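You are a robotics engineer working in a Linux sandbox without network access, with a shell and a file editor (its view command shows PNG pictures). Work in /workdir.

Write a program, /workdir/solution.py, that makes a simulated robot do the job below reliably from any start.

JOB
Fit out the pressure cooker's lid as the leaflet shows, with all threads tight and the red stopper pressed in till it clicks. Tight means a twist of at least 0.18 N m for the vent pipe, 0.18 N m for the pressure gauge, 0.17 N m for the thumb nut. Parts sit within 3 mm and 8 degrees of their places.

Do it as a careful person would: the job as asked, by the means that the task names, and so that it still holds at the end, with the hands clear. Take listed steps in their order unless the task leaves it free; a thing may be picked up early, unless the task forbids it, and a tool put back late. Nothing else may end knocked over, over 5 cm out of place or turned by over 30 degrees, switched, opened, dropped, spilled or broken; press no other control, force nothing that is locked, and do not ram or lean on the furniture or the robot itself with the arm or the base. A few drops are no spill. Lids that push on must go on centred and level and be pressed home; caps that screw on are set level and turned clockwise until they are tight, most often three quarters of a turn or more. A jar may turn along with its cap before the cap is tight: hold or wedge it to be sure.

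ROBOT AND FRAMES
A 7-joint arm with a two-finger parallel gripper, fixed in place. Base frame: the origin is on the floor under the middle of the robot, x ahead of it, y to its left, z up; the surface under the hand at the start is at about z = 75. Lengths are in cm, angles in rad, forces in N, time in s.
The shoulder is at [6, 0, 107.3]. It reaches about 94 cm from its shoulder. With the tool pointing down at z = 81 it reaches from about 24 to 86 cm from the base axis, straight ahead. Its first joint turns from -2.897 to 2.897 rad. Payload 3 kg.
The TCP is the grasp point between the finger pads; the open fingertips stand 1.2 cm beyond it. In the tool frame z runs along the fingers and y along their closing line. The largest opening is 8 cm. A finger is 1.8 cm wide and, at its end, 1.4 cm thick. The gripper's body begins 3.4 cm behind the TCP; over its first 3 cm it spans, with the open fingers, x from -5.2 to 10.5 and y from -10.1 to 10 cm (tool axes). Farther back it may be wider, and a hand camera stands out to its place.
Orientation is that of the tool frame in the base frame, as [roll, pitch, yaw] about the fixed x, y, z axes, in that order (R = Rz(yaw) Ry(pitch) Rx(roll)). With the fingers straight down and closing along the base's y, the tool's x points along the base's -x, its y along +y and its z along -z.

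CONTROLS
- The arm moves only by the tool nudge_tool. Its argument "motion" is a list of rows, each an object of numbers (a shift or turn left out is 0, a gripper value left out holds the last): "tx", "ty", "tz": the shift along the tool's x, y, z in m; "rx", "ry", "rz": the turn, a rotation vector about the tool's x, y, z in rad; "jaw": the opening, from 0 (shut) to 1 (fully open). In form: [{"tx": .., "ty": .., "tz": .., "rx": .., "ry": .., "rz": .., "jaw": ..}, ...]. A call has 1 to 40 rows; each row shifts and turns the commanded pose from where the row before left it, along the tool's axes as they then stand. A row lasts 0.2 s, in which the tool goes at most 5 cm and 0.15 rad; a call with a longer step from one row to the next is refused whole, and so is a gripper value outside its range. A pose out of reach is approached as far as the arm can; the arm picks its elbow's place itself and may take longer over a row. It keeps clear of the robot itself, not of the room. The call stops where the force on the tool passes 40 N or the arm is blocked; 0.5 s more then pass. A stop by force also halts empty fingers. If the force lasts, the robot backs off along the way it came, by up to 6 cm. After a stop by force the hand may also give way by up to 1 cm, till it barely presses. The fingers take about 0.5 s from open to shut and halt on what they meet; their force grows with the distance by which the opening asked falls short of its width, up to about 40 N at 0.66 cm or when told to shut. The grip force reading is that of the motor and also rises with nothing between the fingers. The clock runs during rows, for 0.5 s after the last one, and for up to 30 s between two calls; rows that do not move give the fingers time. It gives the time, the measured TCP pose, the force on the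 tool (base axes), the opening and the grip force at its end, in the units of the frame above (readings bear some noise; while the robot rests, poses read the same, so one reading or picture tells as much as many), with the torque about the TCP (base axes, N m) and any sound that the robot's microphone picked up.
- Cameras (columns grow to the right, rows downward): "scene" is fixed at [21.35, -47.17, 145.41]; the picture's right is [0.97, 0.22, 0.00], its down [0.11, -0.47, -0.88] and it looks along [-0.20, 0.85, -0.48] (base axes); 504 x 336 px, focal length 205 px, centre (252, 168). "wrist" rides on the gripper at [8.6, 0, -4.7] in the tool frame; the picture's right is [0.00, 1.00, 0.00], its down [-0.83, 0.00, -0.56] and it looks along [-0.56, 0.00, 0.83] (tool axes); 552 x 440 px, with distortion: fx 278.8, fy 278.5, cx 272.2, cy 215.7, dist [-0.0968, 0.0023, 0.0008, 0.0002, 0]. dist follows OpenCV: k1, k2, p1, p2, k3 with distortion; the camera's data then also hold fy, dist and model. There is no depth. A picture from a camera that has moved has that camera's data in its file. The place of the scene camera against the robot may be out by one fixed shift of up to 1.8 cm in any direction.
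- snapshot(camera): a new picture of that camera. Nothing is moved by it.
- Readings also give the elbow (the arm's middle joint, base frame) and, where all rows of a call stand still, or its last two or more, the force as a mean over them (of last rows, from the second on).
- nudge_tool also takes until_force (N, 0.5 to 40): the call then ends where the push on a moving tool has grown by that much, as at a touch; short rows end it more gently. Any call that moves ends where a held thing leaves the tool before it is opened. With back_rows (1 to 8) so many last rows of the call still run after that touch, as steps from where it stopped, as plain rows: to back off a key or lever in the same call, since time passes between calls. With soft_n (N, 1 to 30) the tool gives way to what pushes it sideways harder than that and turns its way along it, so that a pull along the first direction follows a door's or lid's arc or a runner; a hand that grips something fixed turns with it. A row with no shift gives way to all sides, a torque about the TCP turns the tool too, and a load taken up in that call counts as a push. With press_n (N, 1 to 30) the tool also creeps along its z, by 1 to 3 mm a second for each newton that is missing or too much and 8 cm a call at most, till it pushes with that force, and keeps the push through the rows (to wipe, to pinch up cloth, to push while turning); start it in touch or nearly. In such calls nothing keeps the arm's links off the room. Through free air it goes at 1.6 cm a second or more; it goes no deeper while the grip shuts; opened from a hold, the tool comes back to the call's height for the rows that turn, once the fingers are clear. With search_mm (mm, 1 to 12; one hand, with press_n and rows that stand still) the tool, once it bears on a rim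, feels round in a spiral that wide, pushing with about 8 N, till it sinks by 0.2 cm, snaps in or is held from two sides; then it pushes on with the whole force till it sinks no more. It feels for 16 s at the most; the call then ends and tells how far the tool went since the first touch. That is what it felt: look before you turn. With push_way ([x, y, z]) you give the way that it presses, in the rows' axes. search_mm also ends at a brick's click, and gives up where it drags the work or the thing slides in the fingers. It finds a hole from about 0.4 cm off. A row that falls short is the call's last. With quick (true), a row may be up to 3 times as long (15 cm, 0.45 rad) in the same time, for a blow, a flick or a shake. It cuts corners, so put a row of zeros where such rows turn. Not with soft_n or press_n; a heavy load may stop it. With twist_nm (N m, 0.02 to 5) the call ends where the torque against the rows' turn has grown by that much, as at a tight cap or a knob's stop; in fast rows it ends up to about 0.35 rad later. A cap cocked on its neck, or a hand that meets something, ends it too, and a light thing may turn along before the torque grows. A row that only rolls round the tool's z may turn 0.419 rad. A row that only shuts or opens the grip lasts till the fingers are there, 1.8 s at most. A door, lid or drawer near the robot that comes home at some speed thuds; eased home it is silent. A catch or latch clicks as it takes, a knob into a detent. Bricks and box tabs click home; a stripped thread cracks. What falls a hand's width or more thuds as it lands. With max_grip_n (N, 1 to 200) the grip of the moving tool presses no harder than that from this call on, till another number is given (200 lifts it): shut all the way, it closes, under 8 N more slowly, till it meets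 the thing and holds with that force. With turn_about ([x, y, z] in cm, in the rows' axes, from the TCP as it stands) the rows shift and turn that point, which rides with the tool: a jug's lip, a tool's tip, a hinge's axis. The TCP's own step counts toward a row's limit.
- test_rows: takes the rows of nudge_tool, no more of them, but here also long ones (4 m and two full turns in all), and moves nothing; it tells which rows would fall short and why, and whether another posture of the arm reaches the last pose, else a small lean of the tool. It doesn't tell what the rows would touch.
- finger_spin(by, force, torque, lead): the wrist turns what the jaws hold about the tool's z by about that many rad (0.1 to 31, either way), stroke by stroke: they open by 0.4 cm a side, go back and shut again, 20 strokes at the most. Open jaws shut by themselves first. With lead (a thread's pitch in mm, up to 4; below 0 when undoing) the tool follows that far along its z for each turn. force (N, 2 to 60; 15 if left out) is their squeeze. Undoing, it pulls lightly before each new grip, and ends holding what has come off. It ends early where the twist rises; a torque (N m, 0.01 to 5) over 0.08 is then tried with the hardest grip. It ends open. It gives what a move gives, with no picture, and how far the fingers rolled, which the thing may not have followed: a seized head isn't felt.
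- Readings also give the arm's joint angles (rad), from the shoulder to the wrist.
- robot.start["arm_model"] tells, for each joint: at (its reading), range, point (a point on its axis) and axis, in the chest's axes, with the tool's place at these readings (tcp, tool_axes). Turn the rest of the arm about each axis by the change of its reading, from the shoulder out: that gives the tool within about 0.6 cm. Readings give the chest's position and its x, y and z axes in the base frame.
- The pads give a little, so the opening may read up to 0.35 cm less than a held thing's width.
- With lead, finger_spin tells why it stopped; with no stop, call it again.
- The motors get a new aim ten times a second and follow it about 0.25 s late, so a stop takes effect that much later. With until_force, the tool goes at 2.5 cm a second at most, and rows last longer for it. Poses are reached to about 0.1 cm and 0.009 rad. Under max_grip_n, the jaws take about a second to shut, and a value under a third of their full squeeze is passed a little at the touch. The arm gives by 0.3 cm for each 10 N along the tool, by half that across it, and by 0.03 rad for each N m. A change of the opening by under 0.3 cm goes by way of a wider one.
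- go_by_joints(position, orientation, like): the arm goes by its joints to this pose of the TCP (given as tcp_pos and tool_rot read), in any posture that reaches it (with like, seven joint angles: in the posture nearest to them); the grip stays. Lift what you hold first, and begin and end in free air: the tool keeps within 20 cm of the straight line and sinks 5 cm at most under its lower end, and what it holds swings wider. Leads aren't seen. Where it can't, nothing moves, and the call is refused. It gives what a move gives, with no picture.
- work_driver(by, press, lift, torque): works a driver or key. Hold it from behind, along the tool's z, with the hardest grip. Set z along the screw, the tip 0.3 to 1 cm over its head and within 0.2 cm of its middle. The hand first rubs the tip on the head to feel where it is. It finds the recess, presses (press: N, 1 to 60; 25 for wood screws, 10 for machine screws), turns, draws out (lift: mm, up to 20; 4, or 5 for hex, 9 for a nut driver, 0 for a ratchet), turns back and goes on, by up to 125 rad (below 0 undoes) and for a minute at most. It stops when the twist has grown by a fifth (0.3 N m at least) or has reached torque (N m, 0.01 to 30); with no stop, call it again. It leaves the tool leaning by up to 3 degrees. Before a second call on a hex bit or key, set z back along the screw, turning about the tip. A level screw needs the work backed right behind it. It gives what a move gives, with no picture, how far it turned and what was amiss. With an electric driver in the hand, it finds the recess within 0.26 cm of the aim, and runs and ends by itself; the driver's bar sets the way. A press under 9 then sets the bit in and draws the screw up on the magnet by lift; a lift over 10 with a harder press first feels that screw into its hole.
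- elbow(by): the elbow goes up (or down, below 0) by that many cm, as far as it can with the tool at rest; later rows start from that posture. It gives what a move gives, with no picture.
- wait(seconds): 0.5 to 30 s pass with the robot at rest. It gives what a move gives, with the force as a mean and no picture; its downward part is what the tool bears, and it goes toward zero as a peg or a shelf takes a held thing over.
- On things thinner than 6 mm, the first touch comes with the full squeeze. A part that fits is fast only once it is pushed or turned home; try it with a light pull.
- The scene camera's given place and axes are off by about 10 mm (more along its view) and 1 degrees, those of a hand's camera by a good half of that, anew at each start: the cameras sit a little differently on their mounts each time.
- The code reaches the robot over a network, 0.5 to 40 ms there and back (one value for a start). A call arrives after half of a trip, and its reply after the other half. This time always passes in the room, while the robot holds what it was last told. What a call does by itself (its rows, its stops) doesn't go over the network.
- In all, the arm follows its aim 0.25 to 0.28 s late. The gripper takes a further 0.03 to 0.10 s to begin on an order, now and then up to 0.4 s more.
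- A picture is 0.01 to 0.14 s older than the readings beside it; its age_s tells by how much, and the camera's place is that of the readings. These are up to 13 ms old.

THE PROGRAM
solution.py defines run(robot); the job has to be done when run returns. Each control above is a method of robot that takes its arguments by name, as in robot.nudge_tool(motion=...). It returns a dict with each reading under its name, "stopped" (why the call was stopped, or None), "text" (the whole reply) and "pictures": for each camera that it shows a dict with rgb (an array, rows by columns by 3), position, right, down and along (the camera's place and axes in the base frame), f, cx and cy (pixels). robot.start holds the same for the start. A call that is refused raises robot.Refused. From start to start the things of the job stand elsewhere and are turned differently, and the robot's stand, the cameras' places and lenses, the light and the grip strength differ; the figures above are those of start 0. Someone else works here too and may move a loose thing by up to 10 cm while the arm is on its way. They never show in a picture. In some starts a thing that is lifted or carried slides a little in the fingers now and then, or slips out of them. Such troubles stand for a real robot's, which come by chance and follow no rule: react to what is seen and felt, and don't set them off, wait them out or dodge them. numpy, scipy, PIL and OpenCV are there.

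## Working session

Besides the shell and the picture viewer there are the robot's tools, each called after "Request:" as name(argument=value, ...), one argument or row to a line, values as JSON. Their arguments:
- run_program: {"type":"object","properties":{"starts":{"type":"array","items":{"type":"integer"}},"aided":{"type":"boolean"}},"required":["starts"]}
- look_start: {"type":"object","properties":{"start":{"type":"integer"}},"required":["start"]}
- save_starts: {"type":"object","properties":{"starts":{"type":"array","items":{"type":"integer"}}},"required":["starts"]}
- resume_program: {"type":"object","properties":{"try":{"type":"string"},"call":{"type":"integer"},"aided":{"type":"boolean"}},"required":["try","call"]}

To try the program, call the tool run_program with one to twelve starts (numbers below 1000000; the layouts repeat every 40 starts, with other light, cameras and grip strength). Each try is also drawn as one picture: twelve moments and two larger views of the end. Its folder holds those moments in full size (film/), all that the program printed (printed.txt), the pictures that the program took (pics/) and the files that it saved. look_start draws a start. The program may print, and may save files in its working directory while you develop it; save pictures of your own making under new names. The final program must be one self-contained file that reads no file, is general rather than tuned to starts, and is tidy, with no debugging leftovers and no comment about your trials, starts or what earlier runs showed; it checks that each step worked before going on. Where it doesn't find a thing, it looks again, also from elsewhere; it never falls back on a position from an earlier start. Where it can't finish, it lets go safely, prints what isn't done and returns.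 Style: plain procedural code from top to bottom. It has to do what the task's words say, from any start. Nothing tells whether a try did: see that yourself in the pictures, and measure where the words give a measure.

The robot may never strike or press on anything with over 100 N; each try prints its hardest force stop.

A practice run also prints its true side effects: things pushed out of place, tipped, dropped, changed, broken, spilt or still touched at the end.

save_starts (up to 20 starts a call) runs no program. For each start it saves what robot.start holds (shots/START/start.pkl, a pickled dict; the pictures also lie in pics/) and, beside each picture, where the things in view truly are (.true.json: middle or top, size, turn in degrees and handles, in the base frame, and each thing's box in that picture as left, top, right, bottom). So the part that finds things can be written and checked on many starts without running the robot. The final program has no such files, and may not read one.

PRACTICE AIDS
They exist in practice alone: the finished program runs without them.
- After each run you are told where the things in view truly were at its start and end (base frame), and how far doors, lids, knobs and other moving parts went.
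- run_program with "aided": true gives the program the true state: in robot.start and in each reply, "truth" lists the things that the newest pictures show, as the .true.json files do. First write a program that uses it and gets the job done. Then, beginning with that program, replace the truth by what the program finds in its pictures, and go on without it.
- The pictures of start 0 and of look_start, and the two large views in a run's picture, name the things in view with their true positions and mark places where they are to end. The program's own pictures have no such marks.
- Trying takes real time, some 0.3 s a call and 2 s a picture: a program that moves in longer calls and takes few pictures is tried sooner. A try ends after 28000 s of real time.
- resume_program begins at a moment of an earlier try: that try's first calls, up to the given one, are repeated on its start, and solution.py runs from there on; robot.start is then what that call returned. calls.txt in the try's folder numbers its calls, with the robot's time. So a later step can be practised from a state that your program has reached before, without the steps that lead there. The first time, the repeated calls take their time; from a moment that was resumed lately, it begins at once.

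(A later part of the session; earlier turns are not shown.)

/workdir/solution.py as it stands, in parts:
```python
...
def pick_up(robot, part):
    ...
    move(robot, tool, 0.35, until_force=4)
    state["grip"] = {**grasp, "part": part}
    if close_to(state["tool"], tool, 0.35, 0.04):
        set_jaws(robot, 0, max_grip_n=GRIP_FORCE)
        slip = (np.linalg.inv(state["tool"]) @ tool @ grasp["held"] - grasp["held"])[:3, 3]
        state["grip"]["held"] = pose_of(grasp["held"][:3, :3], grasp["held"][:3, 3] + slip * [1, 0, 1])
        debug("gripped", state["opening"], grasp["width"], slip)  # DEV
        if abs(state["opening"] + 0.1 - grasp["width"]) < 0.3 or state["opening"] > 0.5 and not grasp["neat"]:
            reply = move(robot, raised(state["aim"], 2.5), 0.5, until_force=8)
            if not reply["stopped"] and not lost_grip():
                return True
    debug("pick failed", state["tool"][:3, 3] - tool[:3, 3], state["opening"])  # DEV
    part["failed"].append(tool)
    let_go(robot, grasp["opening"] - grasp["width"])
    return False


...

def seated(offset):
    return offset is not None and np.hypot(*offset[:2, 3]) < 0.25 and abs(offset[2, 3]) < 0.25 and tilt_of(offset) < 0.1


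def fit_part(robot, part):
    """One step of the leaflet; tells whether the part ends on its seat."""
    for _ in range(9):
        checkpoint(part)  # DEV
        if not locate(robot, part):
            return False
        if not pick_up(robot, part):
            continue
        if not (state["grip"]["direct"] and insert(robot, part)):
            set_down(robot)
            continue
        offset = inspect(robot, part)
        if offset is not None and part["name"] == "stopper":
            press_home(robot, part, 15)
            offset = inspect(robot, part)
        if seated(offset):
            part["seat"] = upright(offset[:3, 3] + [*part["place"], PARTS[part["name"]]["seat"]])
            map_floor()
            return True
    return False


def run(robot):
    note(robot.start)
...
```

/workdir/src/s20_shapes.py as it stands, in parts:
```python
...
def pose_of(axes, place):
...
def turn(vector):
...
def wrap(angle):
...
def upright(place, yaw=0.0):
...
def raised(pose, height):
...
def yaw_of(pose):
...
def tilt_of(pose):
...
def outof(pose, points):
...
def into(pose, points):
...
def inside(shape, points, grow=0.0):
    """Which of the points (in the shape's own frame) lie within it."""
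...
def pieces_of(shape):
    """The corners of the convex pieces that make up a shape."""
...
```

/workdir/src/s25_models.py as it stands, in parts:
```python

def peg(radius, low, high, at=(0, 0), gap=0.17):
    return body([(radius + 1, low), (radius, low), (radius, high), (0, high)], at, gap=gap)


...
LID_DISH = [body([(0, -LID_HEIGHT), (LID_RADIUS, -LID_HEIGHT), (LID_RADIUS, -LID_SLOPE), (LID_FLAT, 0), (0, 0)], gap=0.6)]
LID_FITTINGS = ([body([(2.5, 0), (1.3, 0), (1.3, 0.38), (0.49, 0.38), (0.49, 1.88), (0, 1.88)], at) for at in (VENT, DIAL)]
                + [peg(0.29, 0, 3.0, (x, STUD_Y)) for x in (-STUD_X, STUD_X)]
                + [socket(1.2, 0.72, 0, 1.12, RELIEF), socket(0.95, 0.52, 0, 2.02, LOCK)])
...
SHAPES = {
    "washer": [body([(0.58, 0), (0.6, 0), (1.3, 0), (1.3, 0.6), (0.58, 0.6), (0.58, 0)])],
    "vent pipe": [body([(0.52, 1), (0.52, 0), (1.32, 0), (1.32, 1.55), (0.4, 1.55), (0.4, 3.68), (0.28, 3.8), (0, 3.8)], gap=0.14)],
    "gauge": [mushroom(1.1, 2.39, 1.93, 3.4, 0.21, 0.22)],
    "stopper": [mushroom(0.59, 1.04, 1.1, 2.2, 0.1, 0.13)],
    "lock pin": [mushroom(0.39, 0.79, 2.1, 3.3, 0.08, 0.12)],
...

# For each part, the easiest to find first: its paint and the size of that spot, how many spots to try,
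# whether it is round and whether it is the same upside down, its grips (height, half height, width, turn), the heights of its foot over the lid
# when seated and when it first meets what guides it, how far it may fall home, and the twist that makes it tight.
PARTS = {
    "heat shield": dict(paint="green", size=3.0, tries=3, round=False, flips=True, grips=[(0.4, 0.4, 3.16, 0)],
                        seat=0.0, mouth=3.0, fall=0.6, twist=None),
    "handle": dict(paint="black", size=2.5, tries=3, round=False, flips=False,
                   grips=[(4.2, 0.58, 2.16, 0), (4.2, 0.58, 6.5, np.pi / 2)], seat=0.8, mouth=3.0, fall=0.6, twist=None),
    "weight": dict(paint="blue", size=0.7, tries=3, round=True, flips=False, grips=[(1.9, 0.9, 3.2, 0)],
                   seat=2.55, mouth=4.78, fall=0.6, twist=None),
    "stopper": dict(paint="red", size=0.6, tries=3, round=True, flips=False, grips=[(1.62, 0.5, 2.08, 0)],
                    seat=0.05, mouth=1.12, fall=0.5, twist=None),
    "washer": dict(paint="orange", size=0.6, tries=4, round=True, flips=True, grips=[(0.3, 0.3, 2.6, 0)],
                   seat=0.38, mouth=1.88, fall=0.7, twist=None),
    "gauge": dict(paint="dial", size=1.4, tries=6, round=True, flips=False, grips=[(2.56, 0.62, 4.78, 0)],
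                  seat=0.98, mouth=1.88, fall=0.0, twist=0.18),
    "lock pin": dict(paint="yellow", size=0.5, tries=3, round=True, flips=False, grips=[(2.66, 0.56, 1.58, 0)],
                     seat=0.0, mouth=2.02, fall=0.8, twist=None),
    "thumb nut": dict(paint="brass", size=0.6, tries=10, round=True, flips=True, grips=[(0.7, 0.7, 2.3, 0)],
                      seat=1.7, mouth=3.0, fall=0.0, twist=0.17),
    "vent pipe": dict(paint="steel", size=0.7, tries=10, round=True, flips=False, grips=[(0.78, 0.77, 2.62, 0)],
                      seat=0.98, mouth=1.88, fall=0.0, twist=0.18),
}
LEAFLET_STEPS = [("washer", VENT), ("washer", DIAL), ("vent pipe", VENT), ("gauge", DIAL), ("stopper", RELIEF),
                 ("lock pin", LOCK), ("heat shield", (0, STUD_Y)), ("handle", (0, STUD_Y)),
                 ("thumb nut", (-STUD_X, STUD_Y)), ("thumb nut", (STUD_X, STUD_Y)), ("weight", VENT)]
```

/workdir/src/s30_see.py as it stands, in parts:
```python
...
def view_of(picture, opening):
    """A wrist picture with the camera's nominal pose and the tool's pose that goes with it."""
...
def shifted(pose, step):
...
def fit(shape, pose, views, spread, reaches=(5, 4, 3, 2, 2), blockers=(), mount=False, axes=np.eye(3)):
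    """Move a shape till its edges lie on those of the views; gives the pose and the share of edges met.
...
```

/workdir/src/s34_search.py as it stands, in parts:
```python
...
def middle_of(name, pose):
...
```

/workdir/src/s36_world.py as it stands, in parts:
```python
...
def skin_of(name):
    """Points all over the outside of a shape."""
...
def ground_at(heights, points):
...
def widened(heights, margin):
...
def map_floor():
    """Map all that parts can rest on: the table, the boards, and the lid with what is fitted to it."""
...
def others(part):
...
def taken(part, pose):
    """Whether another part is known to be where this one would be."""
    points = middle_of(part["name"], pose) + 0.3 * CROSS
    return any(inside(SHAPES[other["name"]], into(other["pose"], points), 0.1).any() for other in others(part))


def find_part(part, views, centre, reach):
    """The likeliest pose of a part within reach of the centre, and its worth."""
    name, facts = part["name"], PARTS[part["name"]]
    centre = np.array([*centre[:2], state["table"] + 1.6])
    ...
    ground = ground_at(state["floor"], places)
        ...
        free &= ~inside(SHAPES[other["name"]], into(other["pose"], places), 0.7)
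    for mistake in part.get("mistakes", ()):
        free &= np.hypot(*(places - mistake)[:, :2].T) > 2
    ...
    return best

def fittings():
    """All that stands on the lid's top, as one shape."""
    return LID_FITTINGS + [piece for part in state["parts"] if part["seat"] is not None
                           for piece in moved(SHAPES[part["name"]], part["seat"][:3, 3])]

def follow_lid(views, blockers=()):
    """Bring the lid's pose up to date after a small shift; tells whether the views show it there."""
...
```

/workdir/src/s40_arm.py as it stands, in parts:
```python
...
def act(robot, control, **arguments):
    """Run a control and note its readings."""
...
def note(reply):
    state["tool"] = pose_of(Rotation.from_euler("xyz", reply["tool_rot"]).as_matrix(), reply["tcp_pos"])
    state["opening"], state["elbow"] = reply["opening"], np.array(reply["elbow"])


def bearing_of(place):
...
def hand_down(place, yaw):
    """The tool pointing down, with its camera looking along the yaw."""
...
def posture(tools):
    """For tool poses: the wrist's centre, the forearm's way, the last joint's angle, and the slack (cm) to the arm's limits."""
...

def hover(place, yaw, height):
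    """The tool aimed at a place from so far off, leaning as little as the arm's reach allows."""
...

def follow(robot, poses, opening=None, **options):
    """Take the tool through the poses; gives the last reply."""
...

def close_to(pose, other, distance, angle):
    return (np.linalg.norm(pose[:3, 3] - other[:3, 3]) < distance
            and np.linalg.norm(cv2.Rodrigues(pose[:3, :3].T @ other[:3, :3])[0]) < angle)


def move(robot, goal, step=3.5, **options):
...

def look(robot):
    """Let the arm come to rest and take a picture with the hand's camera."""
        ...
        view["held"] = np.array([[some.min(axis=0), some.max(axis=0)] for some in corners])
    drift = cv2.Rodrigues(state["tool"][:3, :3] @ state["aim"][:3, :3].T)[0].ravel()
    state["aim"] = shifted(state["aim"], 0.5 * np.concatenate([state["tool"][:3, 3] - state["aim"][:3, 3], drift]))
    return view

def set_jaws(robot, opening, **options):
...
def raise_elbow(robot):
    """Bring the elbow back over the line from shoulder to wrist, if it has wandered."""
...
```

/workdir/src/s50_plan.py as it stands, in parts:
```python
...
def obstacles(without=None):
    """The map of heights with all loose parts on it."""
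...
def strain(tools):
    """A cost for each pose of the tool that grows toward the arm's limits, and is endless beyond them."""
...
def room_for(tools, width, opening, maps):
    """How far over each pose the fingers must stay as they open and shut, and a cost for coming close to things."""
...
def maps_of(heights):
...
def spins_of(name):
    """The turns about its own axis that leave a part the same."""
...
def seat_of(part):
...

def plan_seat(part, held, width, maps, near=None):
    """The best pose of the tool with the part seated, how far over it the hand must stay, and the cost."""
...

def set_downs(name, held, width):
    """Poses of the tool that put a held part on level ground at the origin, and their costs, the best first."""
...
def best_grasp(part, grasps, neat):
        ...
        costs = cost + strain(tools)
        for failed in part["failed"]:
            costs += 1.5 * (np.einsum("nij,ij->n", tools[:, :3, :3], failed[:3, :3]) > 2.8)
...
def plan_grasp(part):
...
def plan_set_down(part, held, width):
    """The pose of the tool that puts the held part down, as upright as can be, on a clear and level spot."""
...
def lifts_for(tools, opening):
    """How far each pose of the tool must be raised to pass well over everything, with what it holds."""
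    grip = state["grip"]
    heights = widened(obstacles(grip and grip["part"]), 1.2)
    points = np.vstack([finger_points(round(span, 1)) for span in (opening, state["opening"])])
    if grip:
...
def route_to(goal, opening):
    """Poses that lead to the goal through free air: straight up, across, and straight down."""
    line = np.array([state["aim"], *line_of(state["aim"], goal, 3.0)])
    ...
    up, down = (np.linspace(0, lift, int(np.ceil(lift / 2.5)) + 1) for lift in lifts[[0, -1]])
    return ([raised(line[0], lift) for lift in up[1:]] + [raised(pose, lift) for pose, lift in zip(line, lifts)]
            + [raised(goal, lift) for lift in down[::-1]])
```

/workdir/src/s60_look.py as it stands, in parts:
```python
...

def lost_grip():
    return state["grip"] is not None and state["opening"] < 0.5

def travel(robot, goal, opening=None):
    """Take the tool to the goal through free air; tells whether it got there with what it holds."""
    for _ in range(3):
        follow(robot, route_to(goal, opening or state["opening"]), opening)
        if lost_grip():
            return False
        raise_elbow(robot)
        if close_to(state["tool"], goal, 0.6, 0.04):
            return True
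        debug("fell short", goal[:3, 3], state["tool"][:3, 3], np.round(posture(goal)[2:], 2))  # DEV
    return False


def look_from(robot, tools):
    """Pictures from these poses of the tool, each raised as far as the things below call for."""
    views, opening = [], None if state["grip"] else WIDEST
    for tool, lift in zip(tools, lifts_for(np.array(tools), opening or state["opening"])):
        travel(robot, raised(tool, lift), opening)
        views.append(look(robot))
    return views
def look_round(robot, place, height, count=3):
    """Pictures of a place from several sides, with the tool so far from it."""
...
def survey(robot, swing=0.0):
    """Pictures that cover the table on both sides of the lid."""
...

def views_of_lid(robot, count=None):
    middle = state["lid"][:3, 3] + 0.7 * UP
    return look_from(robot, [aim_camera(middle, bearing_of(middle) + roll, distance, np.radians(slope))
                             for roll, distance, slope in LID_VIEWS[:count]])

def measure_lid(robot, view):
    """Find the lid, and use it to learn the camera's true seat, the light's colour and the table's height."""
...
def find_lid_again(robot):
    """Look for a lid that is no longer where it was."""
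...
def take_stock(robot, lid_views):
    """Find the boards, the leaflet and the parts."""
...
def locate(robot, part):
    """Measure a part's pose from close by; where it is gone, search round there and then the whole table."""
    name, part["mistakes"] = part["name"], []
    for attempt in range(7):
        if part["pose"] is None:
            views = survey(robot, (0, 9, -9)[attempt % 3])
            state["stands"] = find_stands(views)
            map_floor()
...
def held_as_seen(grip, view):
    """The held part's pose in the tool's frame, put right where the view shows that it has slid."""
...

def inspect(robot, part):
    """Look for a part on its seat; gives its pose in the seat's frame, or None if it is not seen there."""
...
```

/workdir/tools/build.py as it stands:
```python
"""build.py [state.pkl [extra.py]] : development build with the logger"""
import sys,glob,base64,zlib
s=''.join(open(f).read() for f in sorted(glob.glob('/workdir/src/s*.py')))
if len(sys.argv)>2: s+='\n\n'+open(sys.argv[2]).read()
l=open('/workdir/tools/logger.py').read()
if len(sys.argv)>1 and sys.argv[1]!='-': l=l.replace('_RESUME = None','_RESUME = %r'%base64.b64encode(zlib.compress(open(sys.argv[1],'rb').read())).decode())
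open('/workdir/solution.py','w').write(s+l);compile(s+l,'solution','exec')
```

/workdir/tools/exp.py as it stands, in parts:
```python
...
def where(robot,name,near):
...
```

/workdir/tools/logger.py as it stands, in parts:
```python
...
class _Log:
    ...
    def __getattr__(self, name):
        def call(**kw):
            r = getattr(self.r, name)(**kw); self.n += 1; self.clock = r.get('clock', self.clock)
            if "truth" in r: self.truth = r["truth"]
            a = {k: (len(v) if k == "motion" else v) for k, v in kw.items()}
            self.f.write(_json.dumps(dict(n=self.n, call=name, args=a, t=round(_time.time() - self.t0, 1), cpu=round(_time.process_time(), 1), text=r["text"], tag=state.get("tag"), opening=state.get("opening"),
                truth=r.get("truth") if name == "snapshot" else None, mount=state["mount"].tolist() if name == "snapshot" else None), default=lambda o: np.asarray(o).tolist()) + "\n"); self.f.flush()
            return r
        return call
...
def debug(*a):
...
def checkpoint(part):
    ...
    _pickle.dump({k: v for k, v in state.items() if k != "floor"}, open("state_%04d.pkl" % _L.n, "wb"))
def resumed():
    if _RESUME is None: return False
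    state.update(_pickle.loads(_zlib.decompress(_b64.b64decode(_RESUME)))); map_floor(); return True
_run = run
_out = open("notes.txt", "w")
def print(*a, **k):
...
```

View /workdir/v/a.png

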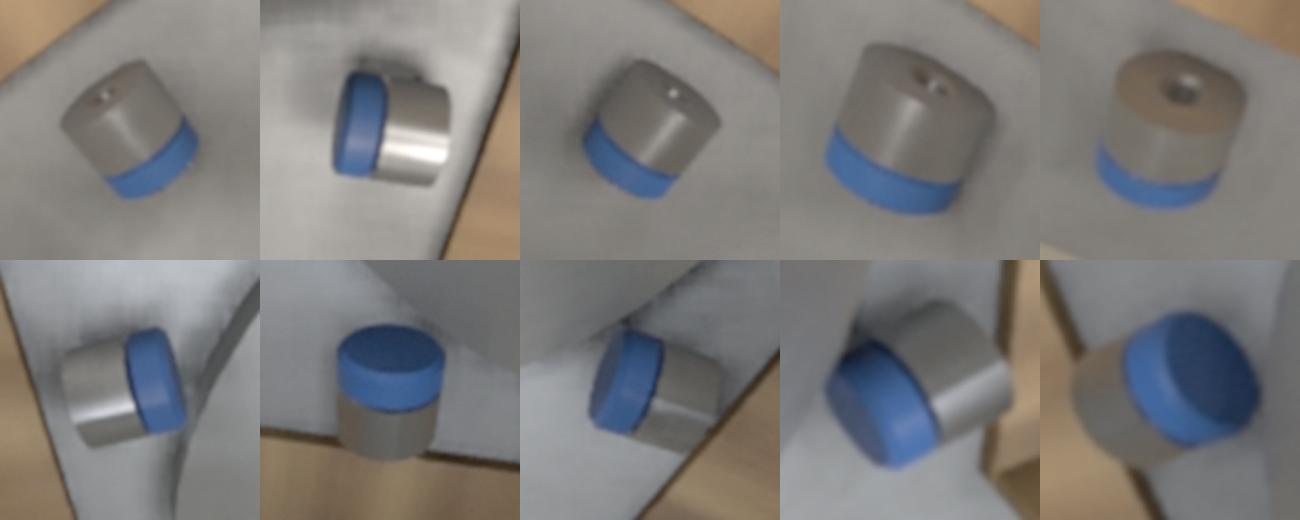

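```bash
cd /workdir; cp -r src /tmp/src_old; cat > src/s10_const.py <<'E'
"""Fit out a pressure cooker's lid: find the parts with the hand's camera, seat them in the leaflet's order, and make them fast.

Lengths are in cm, angles in rad, forces in N and twists in N m. A pose is a 4 x 4 matrix in the base frame."""
import functools
import itertools

import cv2
import numpy as np
from scipy.spatial.transform import Rotation

UP = np.array([0.0, 0.0, 1.0])
DOWN = np.diag([-1.0, 1, -1])
CROSS = np.array([[0, 0, 0], [1.5, 0, 0], [-1.5, 0, 0], [0, 1.5, 0], [0, -1.5, 0]])

# The arm: the lengths of its links, its span from shoulder to wrist, and the travel of its last joint.
UPPER_ARM, FOREARM, FOREARM_KINK, WRIST_OFFSET, HAND_LENGTH, ARM_RADIUS = 32.66, 39.28, 0.212, 8.8, 20.7, 7.5
SHORTEST_SPAN, LONGEST_SPAN = 23.0, 71.7
WRIST_MIDDLE, WRIST_TRAVEL = 0.785, 2.78

# The hand, in the tool's frame. A finger's boxes are given from its pad outward, then along the tool.
WIDEST, FINGER_HALF, FINGER_TIP, FINGER_GAP = 8.0, 0.95, 1.2, 0.08
FINGER_BOXES = [(0, 1.4, -0.85, 1.0), (0.7, 2.1, -1.7, -0.85), (1.3, 2.8, -3.5, -1.7)]
PALM_BOX = [[-2.1, -10.2, -9.5], [2.1, 10.2, -3.4]]
HAND_BOXES = [PALM_BOX, [[-3.2, -10.2, -9.5], [3.2, 10.2, -5]], [[-5.2, -1.8, -8.7], [-2, 1.8, -5]],
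              [[7.7, -1.6, -9], [11.8, 1.6, -5.5]], [[3, -1.6, -11], [10, 1.6, -7.5]]]
HAND_RINGS = [(5, -10), (9.5, -12), (9.5, -16), (7, -21)]

# The hand's camera, and how far its true seat may be from the nominal one.
CAMERA_ON_TOOL = np.array([[0, -0.8266, -0.5628, 8.57], [1, 0, 0, 0], [0, -0.5628, 0.8266, -4.72], [0, 0, 0, 1]])
CAMERA_SLOPE = np.arctan2(0.8266, 0.5628)
MOUNT_SPREAD = [0.6, 0.6, 1.0, 0.015, 0.015, 0.015]

# Views of the lid (turn, distance, slope in degrees) and of the table (bearing from the lid in degrees, distance).
LID_VIEWS = [(0, 27, 66), (-1.6, 21, 56), (-0.5, 19, 46), (0.7, 21, 62), (1.8, 19, 48), (3.0, 22, 60)]
TABLE_VIEWS = [(0, 50), (-26, 50), (-52, 50), (-46, 76), (-27, 76), (-9, 76), (9, 76), (27, 76), (46, 76), (52, 50), (26, 50)]

# Seeing: steps along a line of sight, the faintest edge, and the share of edges that a match must meet.
RAY_STEPS = np.concatenate([[0.06, 0.14], np.arange(0.25, 2, 0.22), np.arange(2, 7, 0.45)])
EDGE_FLOOR = 3.0
LID_SEEN, FOUND, SURE = 0.42, 0.44, 0.55

# The map of heights, and the height over the table that counts as taken wherever the hand travels.
SKIN_GAP, MAP_CELL, MAP_HALF, CLUTTER = 0.1, 0.15, 700, 4.7

# Handling: forces, the cost of a second grasp, and the strokes that run a thread down.
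GRIP_FORCE, HARDEST_GRIP, CLICK_FORCE, REGRASP_COST = 25, 200, 16, 5.0
STROKE_DEPTH, STROKE_GAP, LONGEST_STROKE, MOST_TURN, TWIST_MARGIN = 0.7, 0.9, 3.2, 65, 0.04

# All that is learnt during a run.
state = {"mount": np.eye(4), "doubt": 0.7, "table": 75.0, "white": np.ones(3, np.float32),
         "lid": None, "stands": [], "parts": [], "grip": None, "heard": ""}
E
python - <<'E'
import re
p='/workdir/src/s25_models.py';s=open(p).read()
a=s.index('# For each part, the easiest');b=s.index('LEAFLET_STEPS')
s=s[:a]+'''# For each part, the easiest to find first:
#   paint, size, tries: its colour, the size of that spot, and how many such spots to try
#   round, flips: whether it is the same when turned about its axis, and when upside down
#   grips: height, half height, width and turn of the places where it can be held
#   seat, mouth: the heights of its foot over the lid when seated and when it first meets what guides it
#   fall: how far it may be left to slide home by itself
#   thread, twist: how far it runs down a thread, and the twist that makes it tight
PARTS = {
    "heat shield": dict(paint="green", size=3.0, tries=3, round=False, flips=True, grips=[(0.4, 0.4, 3.16, 0)],
                        seat=0.0, mouth=3.0, fall=0.6, thread=0.0, twist=None),
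    "handle": dict(paint="black", size=2.5, tries=3, round=False, flips=False,
                   grips=[(4.2, 0.58, 2.16, 0), (4.2, 0.58, 6.5, np.pi / 2)],
                   seat=0.8, mouth=3.0, fall=0.6, thread=0.0, twist=None),
    "weight": dict(paint="blue", size=0.7, tries=3, round=True, flips=False, grips=[(1.9, 0.9, 3.2, 0)],
                   seat=3.0, mouth=4.78, fall=0.6, thread=0.0, twist=None),
    "stopper": dict(paint="red", size=0.6, tries=3, round=True, flips=False, grips=[(1.62, 0.5, 2.08, 0)],
                    seat=0.08, mouth=1.12, fall=0.5, thread=0.0, twist=None),
    "washer": dict(paint="orange", size=0.6, tries=4, round=True, flips=True, grips=[(0.3, 0.3, 2.6, 0)],
                   seat=0.38, mouth=1.88, fall=0.7, thread=0.0, twist=None),
    "gauge": dict(paint="dial", size=1.4, tries=6, round=True, flips=False, grips=[(2.56, 0.62, 4.78, 0)],
                  seat=0.98, mouth=1.88, fall=0.0, thread=0.48, twist=0.18),
    "lock pin": dict(paint="yellow", size=0.5, tries=3, round=True, flips=False, grips=[(2.66, 0.56, 1.58, 0)],
                     seat=0.03, mouth=2.02, fall=0.8, thread=0.0, twist=None),
    "thumb nut": dict(paint="brass", size=0.6, tries=10, round=True, flips=True, grips=[(0.7, 0.7, 2.3, 0)],
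                      seat=1.7, mouth=3.0, fall=0.0, thread=0.6, twist=0.17),
    "vent pipe": dict(paint="steel", size=0.7, tries=10, round=True, flips=False, grips=[(0.78, 0.77, 2.62, 0)],
                      seat=0.98, mouth=1.88, fall=0.0, thread=0.48, twist=0.18),
}
'''+s[b:]
s=s.replace('\n\ndef peg(radius','\n\n# ---------------------------------------------------------------- the things of the job\n\ndef peg(radius',1)
open(p,'w').write(s)

p='/workdir/src/s40_arm.py';s=open(p).read()
s=s.replace('''    state["opening"], state["elbow"] = reply["opening"], np.array(reply["elbow"])
''','''    state["opening"], state["elbow"] = reply["opening"], np.array(reply["elbow"])
    state["heard"] += "".join(line for line in reply["text"].splitlines() if line.startswith("heard"))
''')
a=s.index('def follow(');b=s.index('def close_to')
s=s[:a]+'''def step_between(start, goal):
    """The shift and the turn from one pose to another, along the axes of the first."""
    return into(start, goal[:3, 3]), Rotation.from_matrix(start[:3, :3].T @ goal[:3, :3]).as_rotvec()


def in_short_steps(poses):
    """The same way from the commanded pose on, in steps that fit into a row."""
    steps = []
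    for start, goal in zip([state["aim"], *poses], poses):
        shift, spin = step_between(start, goal)
        only_rolls = np.allclose([*shift, *spin[:2]], 0)
        count = int(max(np.linalg.norm(shift) / 4.6, np.linalg.norm(spin) / (0.41 if only_rolls else 0.14))) + 1
        steps += [start @ pose_of(turn(spin * k / count), shift * k / count) for k in range(1, count)] + [goal]
    return steps


def follow(robot, poses, opening=None, **options):
    """Take the tool through the poses, till something stops it; gives the last reply."""
    poses = in_short_steps(poses)
    for first in range(0, len(poses), 40):
        rows = []
        for pose in poses[first:first + 40]:
            shift, spin = step_between(state["aim"], pose)
            values = zip(("tx", "ty", "tz", "rx", "ry", "rz"), [*(shift / 100), *spin])
            rows.append({key: float(value) for key, value in values if abs(value) > 1e-8})
            state["aim"] = pose
        if opening is not None:
            rows[0]["jaw"] = float(np.clip(opening / WIDEST, 0, 1))
        reply = act(robot, "nudge_tool", motion=rows, **options)
        if reply["stopped"] or not close_to(state["tool"], state["aim"], 1.0, 0.05):
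            state["aim"] = state["tool"]
            break
    check_grip(robot)
    return reply


def check_grip(robot):
    """Notice when a held part has left the fingers, or lies otherwise between them."""
    grip = state["grip"]
    if grip and state["opening"] < grip["width"] - 0.5:
        act(robot, "wait", seconds=1.2)
        debug("grip changed", grip["width"], state["opening"], state["tool"][:3, 3])  # DEV
        grip.update(width=round(state["opening"], 1), direct=False)
        if state["opening"] < 0.35:
            grip["part"]["pose"], state["grip"] = state["tool"] @ grip["held"], None


'''+s[b:]
s=s.replace('''    return (np.linalg.norm(pose[:3, 3] - other[:3, 3]) < distance
            and np.linalg.norm(cv2.Rodrigues(pose[:3, :3].T @ other[:3, :3])[0]) < angle)
''','''    shift, spin = step_between(pose, other)
    return np.linalg.norm(shift) < distance and np.linalg.norm(spin) < angle
''')
s=s.replace('''def look(robot):''','''def trim_aim():
    """Bring the reckoned commanded pose nearer to where the free tool has come to rest."""
    shift, spin = step_between(state["aim"], state["tool"])
    state["aim"] = state["aim"] @ pose_of(turn(spin / 2), shift / 2)


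def look(robot):''')
s=s.replace('''    drift = cv2.Rodrigues(state["tool"][:3, :3] @ state["aim"][:3, :3].T)[0].ravel()
    state["aim"] = shifted(state["aim"], 0.5 * np.concatenate([state["tool"][:3, 3] - state["aim"][:3, 3], drift]))
''','''    trim_aim()
''')
s=s.replace('''def hover(place''','''def rolled(tool, angle):
    """The tool's pose turned about its fingers; pointing down, that is clockwise from above."""
    return tool @ upright(np.zeros(3), angle)


def hover(place''')
open(p,'w').write(s)

p='/workdir/src/s50_plan.py';s=open(p).read()
a=s.index('def plan_seat');b=s.index('def set_downs')
s=s[:a]+'''def plan_strokes(part):
    """For a threaded part: the tool's pose, in the seat's frame, from which it can roll farthest, and that angle."""
    height, _, width, _ = PARTS[part["name"]]["grips"][0]
    place, step = outof(seat_of(part), (height + STROKE_DEPTH) * UP), 0.05
    rolls = np.arange(0.25 - WRIST_TRAVEL, WRIST_TRAVEL - 0.25, step) - WRIST_MIDDLE
    tools = np.array([hand_down(place, bearing_of(place) - roll) for roll in rolls])
    free = (room_for(tools, width, width + STROKE_GAP, maps_of(obstacles(part)))[0] == 0) & np.isfinite(strain(tools))
    count = round(LONGEST_STROKE / step)
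    spans = np.array([step * (np.cumprod(free[first:first + count]).sum() - 1) for first in range(len(rolls))])
    best = np.argmax(spans - 0.1 * np.abs(rolls + spans / 2 + WRIST_MIDDLE))
    debug("strokes", rolls[best], spans[best])  # DEV
    return np.linalg.inv(seat_of(part)) @ tools[best], max(spans[best], 0.5)


def plan_seat(part, held, width, maps, near=None):
    """The best pose of the tool with the part seated, how far over it the hand must stay, and the cost."""
    facts = PARTS[part["name"]]
    lean = np.arccos(np.clip(-held[2, 2], -1, 1))
    if lean > (0.1 if facts["twist"] else 1.2 if facts["round"] else 0.5):
        return None, 0.0, np.inf
    spins = spins_of(part["name"])
    if facts["twist"]:
        spins = upright(np.zeros(3), yaw_of(rolled(part["strokes"][0], 0.1) @ DOWN))[None]
    tools = seat_of(part) @ spins @ np.linalg.inv(held)
    short, crowding = room_for(tools, width, width + STROKE_GAP, maps)
    costs = np.where(short <= facts["fall"] + facts["thread"], strain(tools) + 0.5 * crowding + 1.5 * short, np.inf)
    if near is not None:
        costs += 0.3 * Rotation.from_matrix(near[:3, :3].T @ tools[:, :3, :3]).magnitude()
    return tools[costs.argmin()], short[costs.argmin()], costs.min()


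'''+s[b:]
s=s.replace('''    heights = widened(obstacles(grip and grip["part"]), 1.2)
''','''    heights = np.maximum(widened(obstacles(grip and grip["part"]), 1.2), state["table"] + CLUTTER)
''')
open(p,'w').write(s)

p='/workdir/src/s36_world.py';s=open(p).read()
s=s.replace('''    return any(inside(SHAPES[other["name"]], into(other["pose"], points), 0.1).any() for other in others(part))
''','''    return any(inside(SHAPES[other["name"]], into(other["pose"], points), 0.1).any()
               for other in others(part) if other["place"] != part["place"] or other["seat"] is None)
''')
s=s.replace('part.get("mistakes", ())','part["mistakes"]')
open(p,'w').write(s)

p='/workdir/src/s60_look.py';s=open(p).read()
a=s.index('def lost_grip');b=s.index('def look_from')
s=s[:a]+'''def travel(robot, goal, opening=None):
    """Take the tool to the goal through free air; tells whether it got there with what it holds."""
    grip = state["grip"]
    for _ in range(3):
        follow(robot, route_to(goal, opening or state["opening"]), opening)
        if state["grip"] is not grip:
            return False
        raise_elbow(robot)
        if close_to(state["tool"], goal, 0.6, 0.04):
            return True
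        debug("fell short", goal[:3, 3], state["tool"][:3, 3], np.round(posture(goal)[2:], 2))  # DEV
    return False


'''+s[b:]
s=s.replace('''    views, opening = [], None if state["grip"] else WIDEST
    for tool, lift in zip(tools, lifts_for(np.array(tools), opening or state["opening"])):
        travel(robot, raised(tool, lift), opening)
''','''    views = []
    for tool, lift in zip(tools, lifts_for(np.array(tools), state["opening"] if state["grip"] else WIDEST)):
        travel(robot, raised(tool, lift), None if state["grip"] else WIDEST)
''')
s=s.replace('''    for attempt in range(7):
        if part["pose"] is None:
            views = survey(robot, (0, 9, -9)[attempt % 3])
''','''    swings = [0, 9, -9]
    for _ in range(8):
        if part["pose"] is None:
            if not swings:
                break
            views = survey(robot, swings.pop(0))
''')
a=s.index('def inspect')
s=s[:a]+'''def seated(offset):
    return offset is not None and np.hypot(*offset[:2, 3]) < 0.27 and abs(offset[2, 3]) < 0.25 and tilt_of(offset) < 0.12


def offset_on_seat(part, views):
    """A part's pose in its seat's frame, or None if the views do not show it there."""
    name, facts, seat = part["name"], PARTS[part["name"]], seat_of(part)
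    behind = [(LID_DISH + fittings(part), state["lid"])]
    pose, support = max((fit(SHAPES[name], raised(seat, height), views, [0.3, 0.3, 0.5, 0.1, 0.1, 0.05], (5, 4, 3, 2, 2), behind)
                         for height in np.arange(0, facts["mouth"] - facts["seat"] + 0.2, 0.3)), key=lambda item: item[1])
    offset = np.linalg.inv(seat) @ pose
    debug("inspect", name, support, offset[:3, 3], np.degrees(tilt_of(offset)), np.degrees(yaw_of(offset)))  # DEV
    return offset if support > FOUND and np.hypot(*offset[:2, 3]) < 0.5 else None


def inspect(robot, part):
    """Look for a part on its seat, twice if it does not seem home; gives its pose in the seat's frame, or None."""
    name, offset = part["name"], None
    for count, height in ((2, 8), (4, 7)):
        views = look_round(robot, middle_of(name, seat_of(part)), height if PARTS[name]["round"] else height + 3, count)
        if follow_lid(views, [(SHAPES[name], seat_of(part))]) or find_lid_again(robot):
            offset = offset_on_seat(part, views)
        part["pose"] = seat_of(part) if offset is None else seat_of(part) @ offset
        if seated(offset):
            break
    return offset
'''
s=s.replace('''def views_of_lid(robot, count=None):''','''def views_of_lid(robot):''').replace('LID_VIEWS[:count]','LID_VIEWS')
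open(p,'w').write(s)

p='/workdir/src/s36_world.py';s=open(p).read()
s=s.replace('''def fittings():
    """All that stands on the lid's top, as one shape."""
    return LID_FITTINGS + [piece for part in state["parts"] if part["seat"] is not None
''','''def fittings(without=None):
    """All that stands on the lid's top, as one shape."""
    return LID_FITTINGS + [piece for part in others(without) if part["seat"] is not None
''')
open(p,'w').write(s)
E
cat > src/s70_work.py <<'E'


# ---------------------------------------------------------------- handling the parts

def let_go(robot, margin=STROKE_GAP):
    """Open the fingers a little and draw them up."""
    grip, state["grip"] = state["grip"], None
    if grip:
        grip["part"]["pose"] = state["tool"] @ grip["held"]
        set_jaws(robot, grip["width"] + margin)
        move(robot, raised(state["aim"], 3), 0.5, until_force=6)


def pick_up(robot, part):
    """Grasp a part that has just been measured and lift it clear; tells whether it is in the hand."""
    grasp = plan_grasp(part)
    debug("grasp", grasp and (grasp["neat"], bool(grasp["direct"]), outof(grasp["held"], [0, 0, PARTS[part["name"]]["grips"][0][0]]), round(180 - np.degrees(tilt_of(grasp["held"]))), round(180 - np.degrees(tilt_of(grasp["tool"]))), round(grasp["opening"], 2), np.round(posture(grasp["tool"])[2:], 2)))  # DEV
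    if grasp is None:
        return False
    tool = grasp["tool"]
    part["tried"].append(tool)
    if not travel(robot, raised(tool, 3.5), grasp["opening"]):
        return False
    support = fit(SHAPES[part["name"]], part["pose"], [look(robot)], [0.1, 0.1, 0.1, 0.03, 0.03, 0.03], (3, 2))[1]
    debug("still there", support)  # DEV
    if support < 0.3:
        return False
    move(robot, tool, 0.35, until_force=4)
    if close_to(state["tool"], tool, 0.35, 0.04):
        set_jaws(robot, 0, max_grip_n=GRIP_FORCE)
        slip = (np.linalg.inv(state["tool"]) @ tool @ grasp["held"] - grasp["held"])[:3, 3]
        debug("gripped", state["opening"], grasp["width"], slip)  # DEV
        neat = grasp["neat"] and abs(state["opening"] + 0.1 - grasp["width"]) < 0.3
        if state["opening"] > 0.5:
            state["grip"] = {"part": part, "held": pose_of(grasp["held"][:3, :3], grasp["held"][:3, 3] + slip * [1, 0, 1]),
                             "width": grasp["width"] if neat else round(state["opening"], 1), "direct": neat and grasp["direct"]}
            if neat or not grasp["neat"]:
                if not move(robot, raised(state["aim"], 2.5), 0.5, until_force=8)["stopped"] and state["grip"]:
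                    part["tried"].pop()
                    return True
            debug("lift failed", state["tool"][:3, 3] - tool[:3, 3], state["opening"])  # DEV
            let_go(robot, grasp["opening"] - state["opening"])
            return False
        set_jaws(robot, grasp["opening"])
    debug("pick failed", state["tool"][:3, 3] - tool[:3, 3], state["opening"])  # DEV
    move(robot, raised(state["aim"], 3), 0.5, until_force=6)
    return False


def set_down(robot):
    """Put the held part on a clear spot, as upright as can be, to take it up anew."""
    grip = state["grip"]
    tool = plan_set_down(grip["part"], grip["held"], grip["width"])
    debug("set down", tool is not None and (tool[:3, 3], round(np.degrees(tilt_of(tool @ grip["held"]))), round(180 - np.degrees(tilt_of(tool))), np.round(posture(tool)[2:], 2)))  # DEV
    if tool is None or not travel(robot, raised(tool, 2.5)):
        below = outof(state["aim"] @ grip["held"], skin_of(grip["part"]["name"]))
        tool = raised(state["aim"], -np.min(below[:, 2] - ground_at(obstacles(grip["part"]), below)))
    if state["grip"]:
        move(robot, raised(tool, -0.1), 0.2, until_force=3)
        debug("put at", state["tool"][:3, 3] - tool[:3, 3])  # DEV
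        let_go(robot, 1.4)


def line_up(robot, part):
    """Hold the part over its seat by what the camera shows of both; gives the tool's pose there and how far to stay over it."""
    grip, facts, tool = state["grip"], PARTS[part["name"]], None
    for _ in range(5):
        better, short, cost = plan_seat(part, grip["held"], grip["width"], maps_of(obstacles(part)), tool)
        if np.isinf(cost) or not grip["direct"]:
            return None
        if tool is not None and close_to(better, tool, 0.4, 0.05):
            debug("lined up", better[:3, 3] - tool[:3, 3], short)  # DEV
            return better, short
        tool = better
        if not travel(robot, raised(tool, facts["mouth"] - facts["seat"] + 2.2)):
            return None
        view = look(robot)
        grip["held"] = held_as_seen(grip, view)
        if not follow_lid([view]):
            if not find_lid_again(robot) or not state["grip"]:
                return None
            tool = None
    return None


def feel_for_hole(robot, force):
    down = state["aim"][:3, :3].T @ -UP
    act(robot, "nudge_tool", motion=[{}] * 4, press_n=force, search_mm=3, push_way=down.tolist())
    state["aim"] = state["tool"]
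    check_grip(robot)


def slide_home(robot, part, tool, short):
    """Lower the held part along its guide, down to its seat or its thread; tells whether it went in."""
    facts = PARTS[part["name"]]
    entry, lowest = facts["mouth"] - facts["seat"], max(short, facts["thread"])
    move(robot, raised(tool, entry + 0.5), 0.5, until_force=3)
    for attempt in range(4):
        if not state["grip"]:
            return False
        move(robot, raised(state["aim"], tool[2, 3] + (short or -0.15) - state["aim"][2, 3]), 0.15, until_force=4, soft_n=1)
        state["aim"], height = state["tool"], state["tool"][2, 3] - tool[2, 3]
        debug("slid to", height, state["tool"][:2, 3] - tool[:2, 3])  # DEV
        if height > max(entry - 0.45, lowest + 0.22) and state["grip"]:
            if attempt > 1:
                return False
            feel_for_hole(robot, CLICK_FORCE if part["name"] == "stopper" else 6)
            debug("felt", state["tool"][:3, 3] - tool[:3, 3])  # DEV
        if state["tool"][2, 3] - tool[2, 3] < lowest + 0.22:
            break
    return True


def start_thread(robot, part):
    """Give the held part its first turn, pressing it lightly on its thread."""
    axis = upright((state["aim"] @ state["grip"]["held"])[:3, 3])
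    angles = np.arange(0, min(part["strokes"][1] - 0.2, 1.2), 0.12)
    follow(robot, [axis @ upright(-0.1 * UP, -angle) @ np.linalg.inv(axis) @ state["aim"] for angle in angles], twist_nm=0.15)


def insert(robot, part):
    """Bring the held part onto its seat or its thread and let go; tells whether it got that far."""
    for _ in range(3):
        found = state["grip"] and line_up(robot, part)
        if not found:
            return False
        if slide_home(robot, part, *found):
            if PARTS[part["name"]]["twist"] and state["grip"]:
                start_thread(robot, part)
            let_go(robot)
            return True
    return False


def roll_back(robot, start, opening):
    """Open the fingers and return to the start of the stroke."""
    angle = np.pi + wrap(yaw_of(start) - yaw_of(state["aim"]) - np.pi + 1) - 1
    follow(robot, [rolled(state["aim"], -share * angle) for share in (0, 0.5, 1)] + [start], opening)
    trim_aim()


def bears_twist(robot, start, span, twist):
    """Turn the part in small steps with the hardest grip, till the wrist steadily reads the twist."""
    set_jaws(robot, 0, max_grip_n=HARDEST_GRIP)
    moments = []
    for angle in np.arange(0.04, span, 0.04):
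        moments.append(follow(robot, [rolled(start, angle)])["moment"][2])
        if moments[-1] > twist:
            steady = np.mean([act(robot, "wait", seconds=0.5)["moment"][2] for _ in range(4)])
            debug("twist", np.array(moments), round(steady, 3))  # DEV
            if steady > twist:
                return True
        if len(moments) > 16 and max(moments[-16:]) < 0.08:
            break
    debug("no twist", np.array(moments))  # DEV
    return False


def screw_tight(robot, part):
    """Run a part down its thread, stroke by stroke, and tighten it; tells whether it bore the twist."""
    facts, (start, span) = PARTS[part["name"]], part["strokes"]
    start, width = seat_of(part) @ start, facts["grips"][0][2]
    opening, tight, turned, checks = width + STROKE_GAP, False, 0.0, 0
    if not travel(robot, raised(start, 3), opening):
        return False
    blocked = move(robot, start, 0.4, until_force=4)["stopped"]
    # A squeeze that falls with the width lets the fingers slip before a fast stroke can strip the thread.
    squeeze = 90 / width
    while not (blocked or tight) and turned < MOST_TURN and checks < 6:
        pressed = raised(start, -0.04 - 0.02 * span)
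        poses = [state["aim"], pressed, rolled(pressed, span / 2), rolled(pressed, span)]
        reply = follow(robot, poses, 0, twist_nm=0.11, max_grip_n=squeeze)
        debug("stroke", turned, state["tool"][:3, 3] - start[:3, 3], reply["contact_force"], reply["moment"][2], reply["opening"], reply["stopped"])  # DEV
        roll_back(robot, start, opening)
        turned += span
        if reply["stopped"]:
            checks += 1
            tight = bears_twist(robot, state["aim"], min(span, 1.5), facts["twist"] + TWIST_MARGIN)
            roll_back(robot, start, opening)
    move(robot, raised(state["aim"], 3), 0.5, until_force=6)
    return tight


def press_home(robot, part):
    """Press on the top of a part with the shut fingers; tells whether they pressed with the force of a click."""
    top = np.vstack(pieces_of(SHAPES[part["name"]]))[:, 2].max()
    tools = seat_of(part) @ spins_of(part["name"]) @ pose_of(DOWN, (top + FINGER_TIP) * UP)
    short, crowding = room_for(tools, 0, 0, maps_of(obstacles(part)))
    tool = tools[np.argmin(strain(tools) + 10 * short + crowding)]
    if not travel(robot, raised(tool, part["pose"][2, 3] - seat_of(part)[2, 3] + 1.2), 0.01):
        return False
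    move(robot, raised(tool, -0.4), 0.15, until_force=4)
    reply = act(robot, "nudge_tool", motion=[{}] * 12, press_n=CLICK_FORCE + 6)
    debug("pressed", state["tool"][:3, 3] - tool[:3, 3], reply["contact_force"], state["heard"])  # DEV
    state["aim"] = state["tool"]
    move(robot, raised(state["aim"], 3), 1)
    return reply["contact_force"][2] > CLICK_FORCE


def clicked():
    return "snap" in state["heard"] or "click" in state["heard"]


def make_fast(robot, part):
    """Screw or press home a part that stands on its guide; tells whether it is then seen on its seat and is fast."""
    threaded, snaps = bool(PARTS[part["name"]]["twist"]), part["name"] == "stopper"
    fast = screw_tight(robot, part) if threaded else clicked() or not snaps
    offset = inspect(robot, part)
    for _ in range(2 if threaded or snaps else 0):
        if fast and seated(offset) or offset is None or tilt_of(offset) > 0.2:
            break
        fast = screw_tight(robot, part) if threaded else press_home(robot, part) or clicked()
        offset = inspect(robot, part)
    if fast and seated(offset):
        part["seat"] = upright(offset[:3, 3] + [*part["place"], PARTS[part["name"]]["seat"]])
        map_floor()
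    return part["seat"] is not None


def fit_part(robot, part):
    """One step of the leaflet; tells whether the part ends fast on its seat."""
    if PARTS[part["name"]]["twist"]:
        part["strokes"] = plan_strokes(part)
    for _ in range(12):
        checkpoint(part)  # DEV
        state["heard"] = ""
        if not locate(robot, part):
            break
        if pick_up(robot, part):
            if insert(robot, part):
                if make_fast(robot, part):
                    return True
            elif state["grip"]:
                set_down(robot)
    return False


def all_in_place(robot):
    """Look the finished lid over; parts that are no longer on their seats count as not fitted."""
    views = views_of_lid(robot)
    if not follow_lid(views) and find_lid_again(robot):
        views = views_of_lid(robot)
    for part in state["parts"]:
        covered = part["name"] in ("washer", "heat shield", "vent pipe")
        if not covered and not seated(offset_on_seat(part, views)) and not seated(inspect(robot, part)):
            part["seat"] = None
            map_floor()
    return all(part["seat"] is not None for part in state["parts"])


def find_things(robot):
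    """Find the lid and then all else on the table; tells whether the lid was found."""
    lid_views = measure_lid(robot, view_of(robot.start["pictures"]["wrist"], state["opening"]))
    if lid_views is not None:
        take_stock(robot, lid_views)
    return lid_views is not None


def run(robot):
    note(robot.start)
    state["aim"] = state["tool"]
    state["shoulder"] = np.add(robot.start["chest position"], robot.start["arm_model"]["point"][0])
    state["parts"] = [{"name": name, "place": place, "pose": None, "seat": None, "tried": [], "mistakes": []}
                      for name, place in LEAFLET_STEPS]
    if not find_things(robot):
        print("Not done: the lid was not found, so no part is fitted.")
        return
    for _ in range(3):
        if not all(part["seat"] is not None or fit_part(robot, part) for part in state["parts"]) or all_in_place(robot):
            break
    travel(robot, hand_down(state["lid"][:3, 3] + 22 * UP, bearing_of(state["lid"][:3, 3])), WIDEST)
    missing = [part["name"] for part in state["parts"] if part["seat"] is None]
    if missing:
        print("Not done: these parts are not seated and fast: " + ", ".join(missing) + ".")
    else:
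        print("Done: all parts are seated, the threads are tight and the stopper is home.")
E
sed -i 's/for failed in part\["failed"\]:/for failed in part["tried"]:/' src/s50_plan.py
python - <<'E'
p='/workdir/tools/logger.py';s=open(p).read()
s=s.replace('''def resumed():
    if _RESUME is None: return False
    state.update(_pickle.loads(_zlib.decompress(_b64.b64decode(_RESUME)))); map_floor(); return True
''','''_find_things = find_things
def find_things(robot):
    if _RESUME is None: return _find_things(robot)
    now = {k: state[k] for k in ("tool", "opening", "elbow")}
    state.update(_pickle.loads(_zlib.decompress(_b64.b64decode(_RESUME)))); state.update(now)
    if not close_to(state["aim"], state["tool"], 0.3, 0.02): state["aim"] = state["tool"]
    for part in state["parts"]: part.setdefault("tried", []); part.setdefault("mistakes", [])
    map_floor(); return True
''')
s=s.replace('''            if "truth" in r: self.truth = r["truth"]
''','''            if "truth" in r: self.truth = r["truth"]
            if "heard" in r["text"]: print("HEARD", [l for l in r["text"].split("\\n") if "heard" in l])
            if r.get("stopped") and not r["stopped"].count("by as much as was asked"): print("STOP", r["stopped"][:150])
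''')
open(p,'w').write(s)
E
python tools/build.py && cat tools/t_plan.py
```

```text
exec(open('/workdir/tools/surv.py').read())
def debug(*a): pass
def prepare(i):
    V,T,lid=world(i)
    close={}
    for n,t,vs in groups(V,T):
        p=min([p for p in state['parts'] if p['name']==n],key=lambda p:np.linalg.norm(middle_of(n,p['pose'])-t['centre']))
        p['pose']=fit(SHAPES[n],p['pose'],vs,[1,1,1,.3,.3,.3],(6,4,3,2,2))[0]
    P=list(state['parts']);state['parts']=[]
    for n,pl in LEAFLET_STEPS:
        p=[q for q in P if q['name']==n][0];P=[q for q in P if q is not p];p.update(place=pl,failed=[]);p['pose']=close.get((n,tuple(np.round(p['pose'][:2,3]/1))),p['pose']);state['parts'].append(p)
    pts=[outof(s['pose'],np.vstack(pieces_of(BOARD))) for s in state['stands'] if 'board' in s['name']]+[outof(lid,np.vstack(pieces_of(LID_DISH)))]
    state['top']=cv2.convexHull(np.vstack(pts)[:,:2].astype(np.float32));state['tool']=hand_down(lid[:3,3]+10*UP,0)
    return V,T,lid
if __name__=='__main__':
  for i in STARTS[int(sys.argv[1])::2]:
    V,T,lid=prepare(i);print('start',i)
    for p in state['parts']:
        n=p['name']
        for k in range(4):
            t0=time.time();g=plan_grasp(p);t1=time.time()
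            s=f"  {n:11s} tilt {np.degrees(tilt_of(p['pose'])):3.0f} r {range_of(p['pose'][:3,3]):.0f} "
            if g is None: print(s,'NO GRASP!!');break
            h=g['held'];c=outof(h,[0,0,PARTS[n]['grips'][0][0]])
            s+=('' if g['neat'] else 'ROUGH slant %.0f '%np.degrees(np.arcsin(h[1,2])))+f"lean {np.degrees(np.arctan2(h[0,2],-h[2,2])):4.0f} off {c[0]:.2f} {c[2]:.2f} tool {180-np.degrees(tilt_of(g['tool'])):.0f} ytilt {np.degrees(np.arcsin(g['tool'][2,1])):.0f} w {g['width']} o {g['opening']-g['width']:.1f} roll {posture(g['tool'])[2]:.1f} slack {posture(g['tool'])[3]:.1f} t {t1-t0:.1f}"
            tool,short,cost=plan_seat(p,h,g['width'],maps_of(obstacles(p)))
            if g['direct']:
                if abs(h[0,2])>.01 or tilt_of(p['pose'])>.1 or short>.3: print(s,f"| seat short {short:.2f} cost {cost:.1f} roll {posture(tool)[2]:.1f}")
                break
            tool=plan_set_down(p,h,g['width'])
            if tool is None: print(s,'NO SPOT!!');break
            q=tool@h;print(s,f"| set down tilt {np.degrees(tilt_of(q)):.0f} tool {180-np.degrees(tilt_of(tool)):.0f} r {range_of(q[:3,3]):.0f} t {time.time()-t1:.1f}")
            g0=float(ground_at(state['floor'],q[:3,3]))
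            if tilt_of(q)<(.5 if n in ("gauge","handle") else .25 if n in ("stopper","lock pin") else .7): p['pose']=upright([*q[:2,3],g0],yaw_of(q))
            else:
                a=unit(q[:3,2]*[1,1,0]);p['pose']=pose_of(turn_between(q[:3,2],unit(a+{"stopper":.42,"vent pipe":-.42}.get(n,0)*UP))@q[:3,:3],[*q[:2,3],0]);p['pose'][2,3]=g0-outof(p['pose'],skin_of(n))[:,2].min()
        p['seat']=np.linalg.inv(lid)@seat_of(p);map_floor()
```

```bash
cd /workdir; python - <<'E'
def sub(p,*pairs):
    p='/workdir/src/'+p;s=open(p).read()
    for a,b in pairs:
        assert s.count(a)==1,(a,s.count(a));s=s.replace(a,b)
    open(p,'w').write(s)
open('/workdir/tools/sub.py','w').write('''def sub(p,*pairs):
    p='/workdir/src/'+p;s=open(p).read()
    for a,b in pairs:
        assert s.count(a)==1,(a,s.count(a));s=s.replace(a,b)
    open(p,'w').write(s)
''')
sub('s50_plan.py',('yaw_of(rolled(part["strokes"][0], 0.1) @ DOWN)','yaw_of(rolled(part["strokes"][0], 0.1)) + np.pi'),
('''    """Poses that lead to the goal through free air: straight up, across, and straight down."""''','''    """Poses that lead to the goal through free air: those straight up, and those across and straight down."""'''),
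('''    return ([raised(line[0], lift) for lift in up[1:]] + [raised(pose, lift) for pose, lift in zip(line, lifts)]
            + [raised(goal, lift) for lift in down[::-1]])''','''    return ([raised(line[0], lift) for lift in up[1:]],
            [raised(pose, lift) for pose, lift in zip(line, lifts)] + [raised(goal, lift) for lift in down[::-1]])'''))
sub('s40_arm.py',('''def follow(robot, poses, opening=None, **options):
    """Take the tool through the poses, till something stops it; gives the last reply."""''','''def follow(robot, poses, opening=None, after=0, **options):
    """Take the tool through the poses till something stops it, with the opening after so many; gives the last reply."""'''),
('''            rows[0]["jaw"] =''','''            rows[max(after - first, 0)]["jaw"] ='''))
sub('s60_look.py',('''        follow(robot, route_to(goal, opening or state["opening"]), opening)
''','''        up, onward = route_to(goal, opening or state["opening"])
        follow(robot, up + onward, opening, len(up))
'''))
sub('s70_work.py',('''                if not move(robot, raised(state["aim"], 2.5), 0.5, until_force=8)["stopped"] and state["grip"]:
                    part["tried"].pop()
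                    return True
''','''                reply = move(robot, raised(state["aim"], 2.5), 0.5, until_force=8)
                if not reply["stopped"] and reply["contact_force"][2] > -3.5 and state["grip"]:
                    part["tried"].pop()
                    return True
                if state["grip"]:
                    move(robot, tool, 0.3, until_force=4)
'''),
('''        pressed = raised(start, -0.04 - 0.02 * span)
''','''        pressed = raised(state["aim"], -0.04 - 0.02 * span)
'''),
('''        turned += span
        if reply["stopped"]:
''','''        turned += span
        if abs(reply["opening"] - width) > 0.5:
            break
        if reply["stopped"]:
'''),
('''def make_fast(''','''def caught(part):
    """Whether a part is already held by its thread or its catch, so that lifting it would lift the lid."""
    facts, offset = PARTS[part["name"]], np.linalg.inv(seat_of(part)) @ part["pose"]
    deep = offset[2, 3] < max(facts["thread"] - 0.15, 0.3) and np.hypot(*offset[:2, 3]) < 0.4
    return deep and (bool(facts["twist"]) or part["name"] == "stopper")


def make_fast('''),
('''            break
        if pick_up(robot, part):''','''            break
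        if caught(part):
            return make_fast(robot, part)
        if pick_up(robot, part):'''))
E
python tools/build.py data/013_start10/state_0107.pkl
```

```text
(no output)
```

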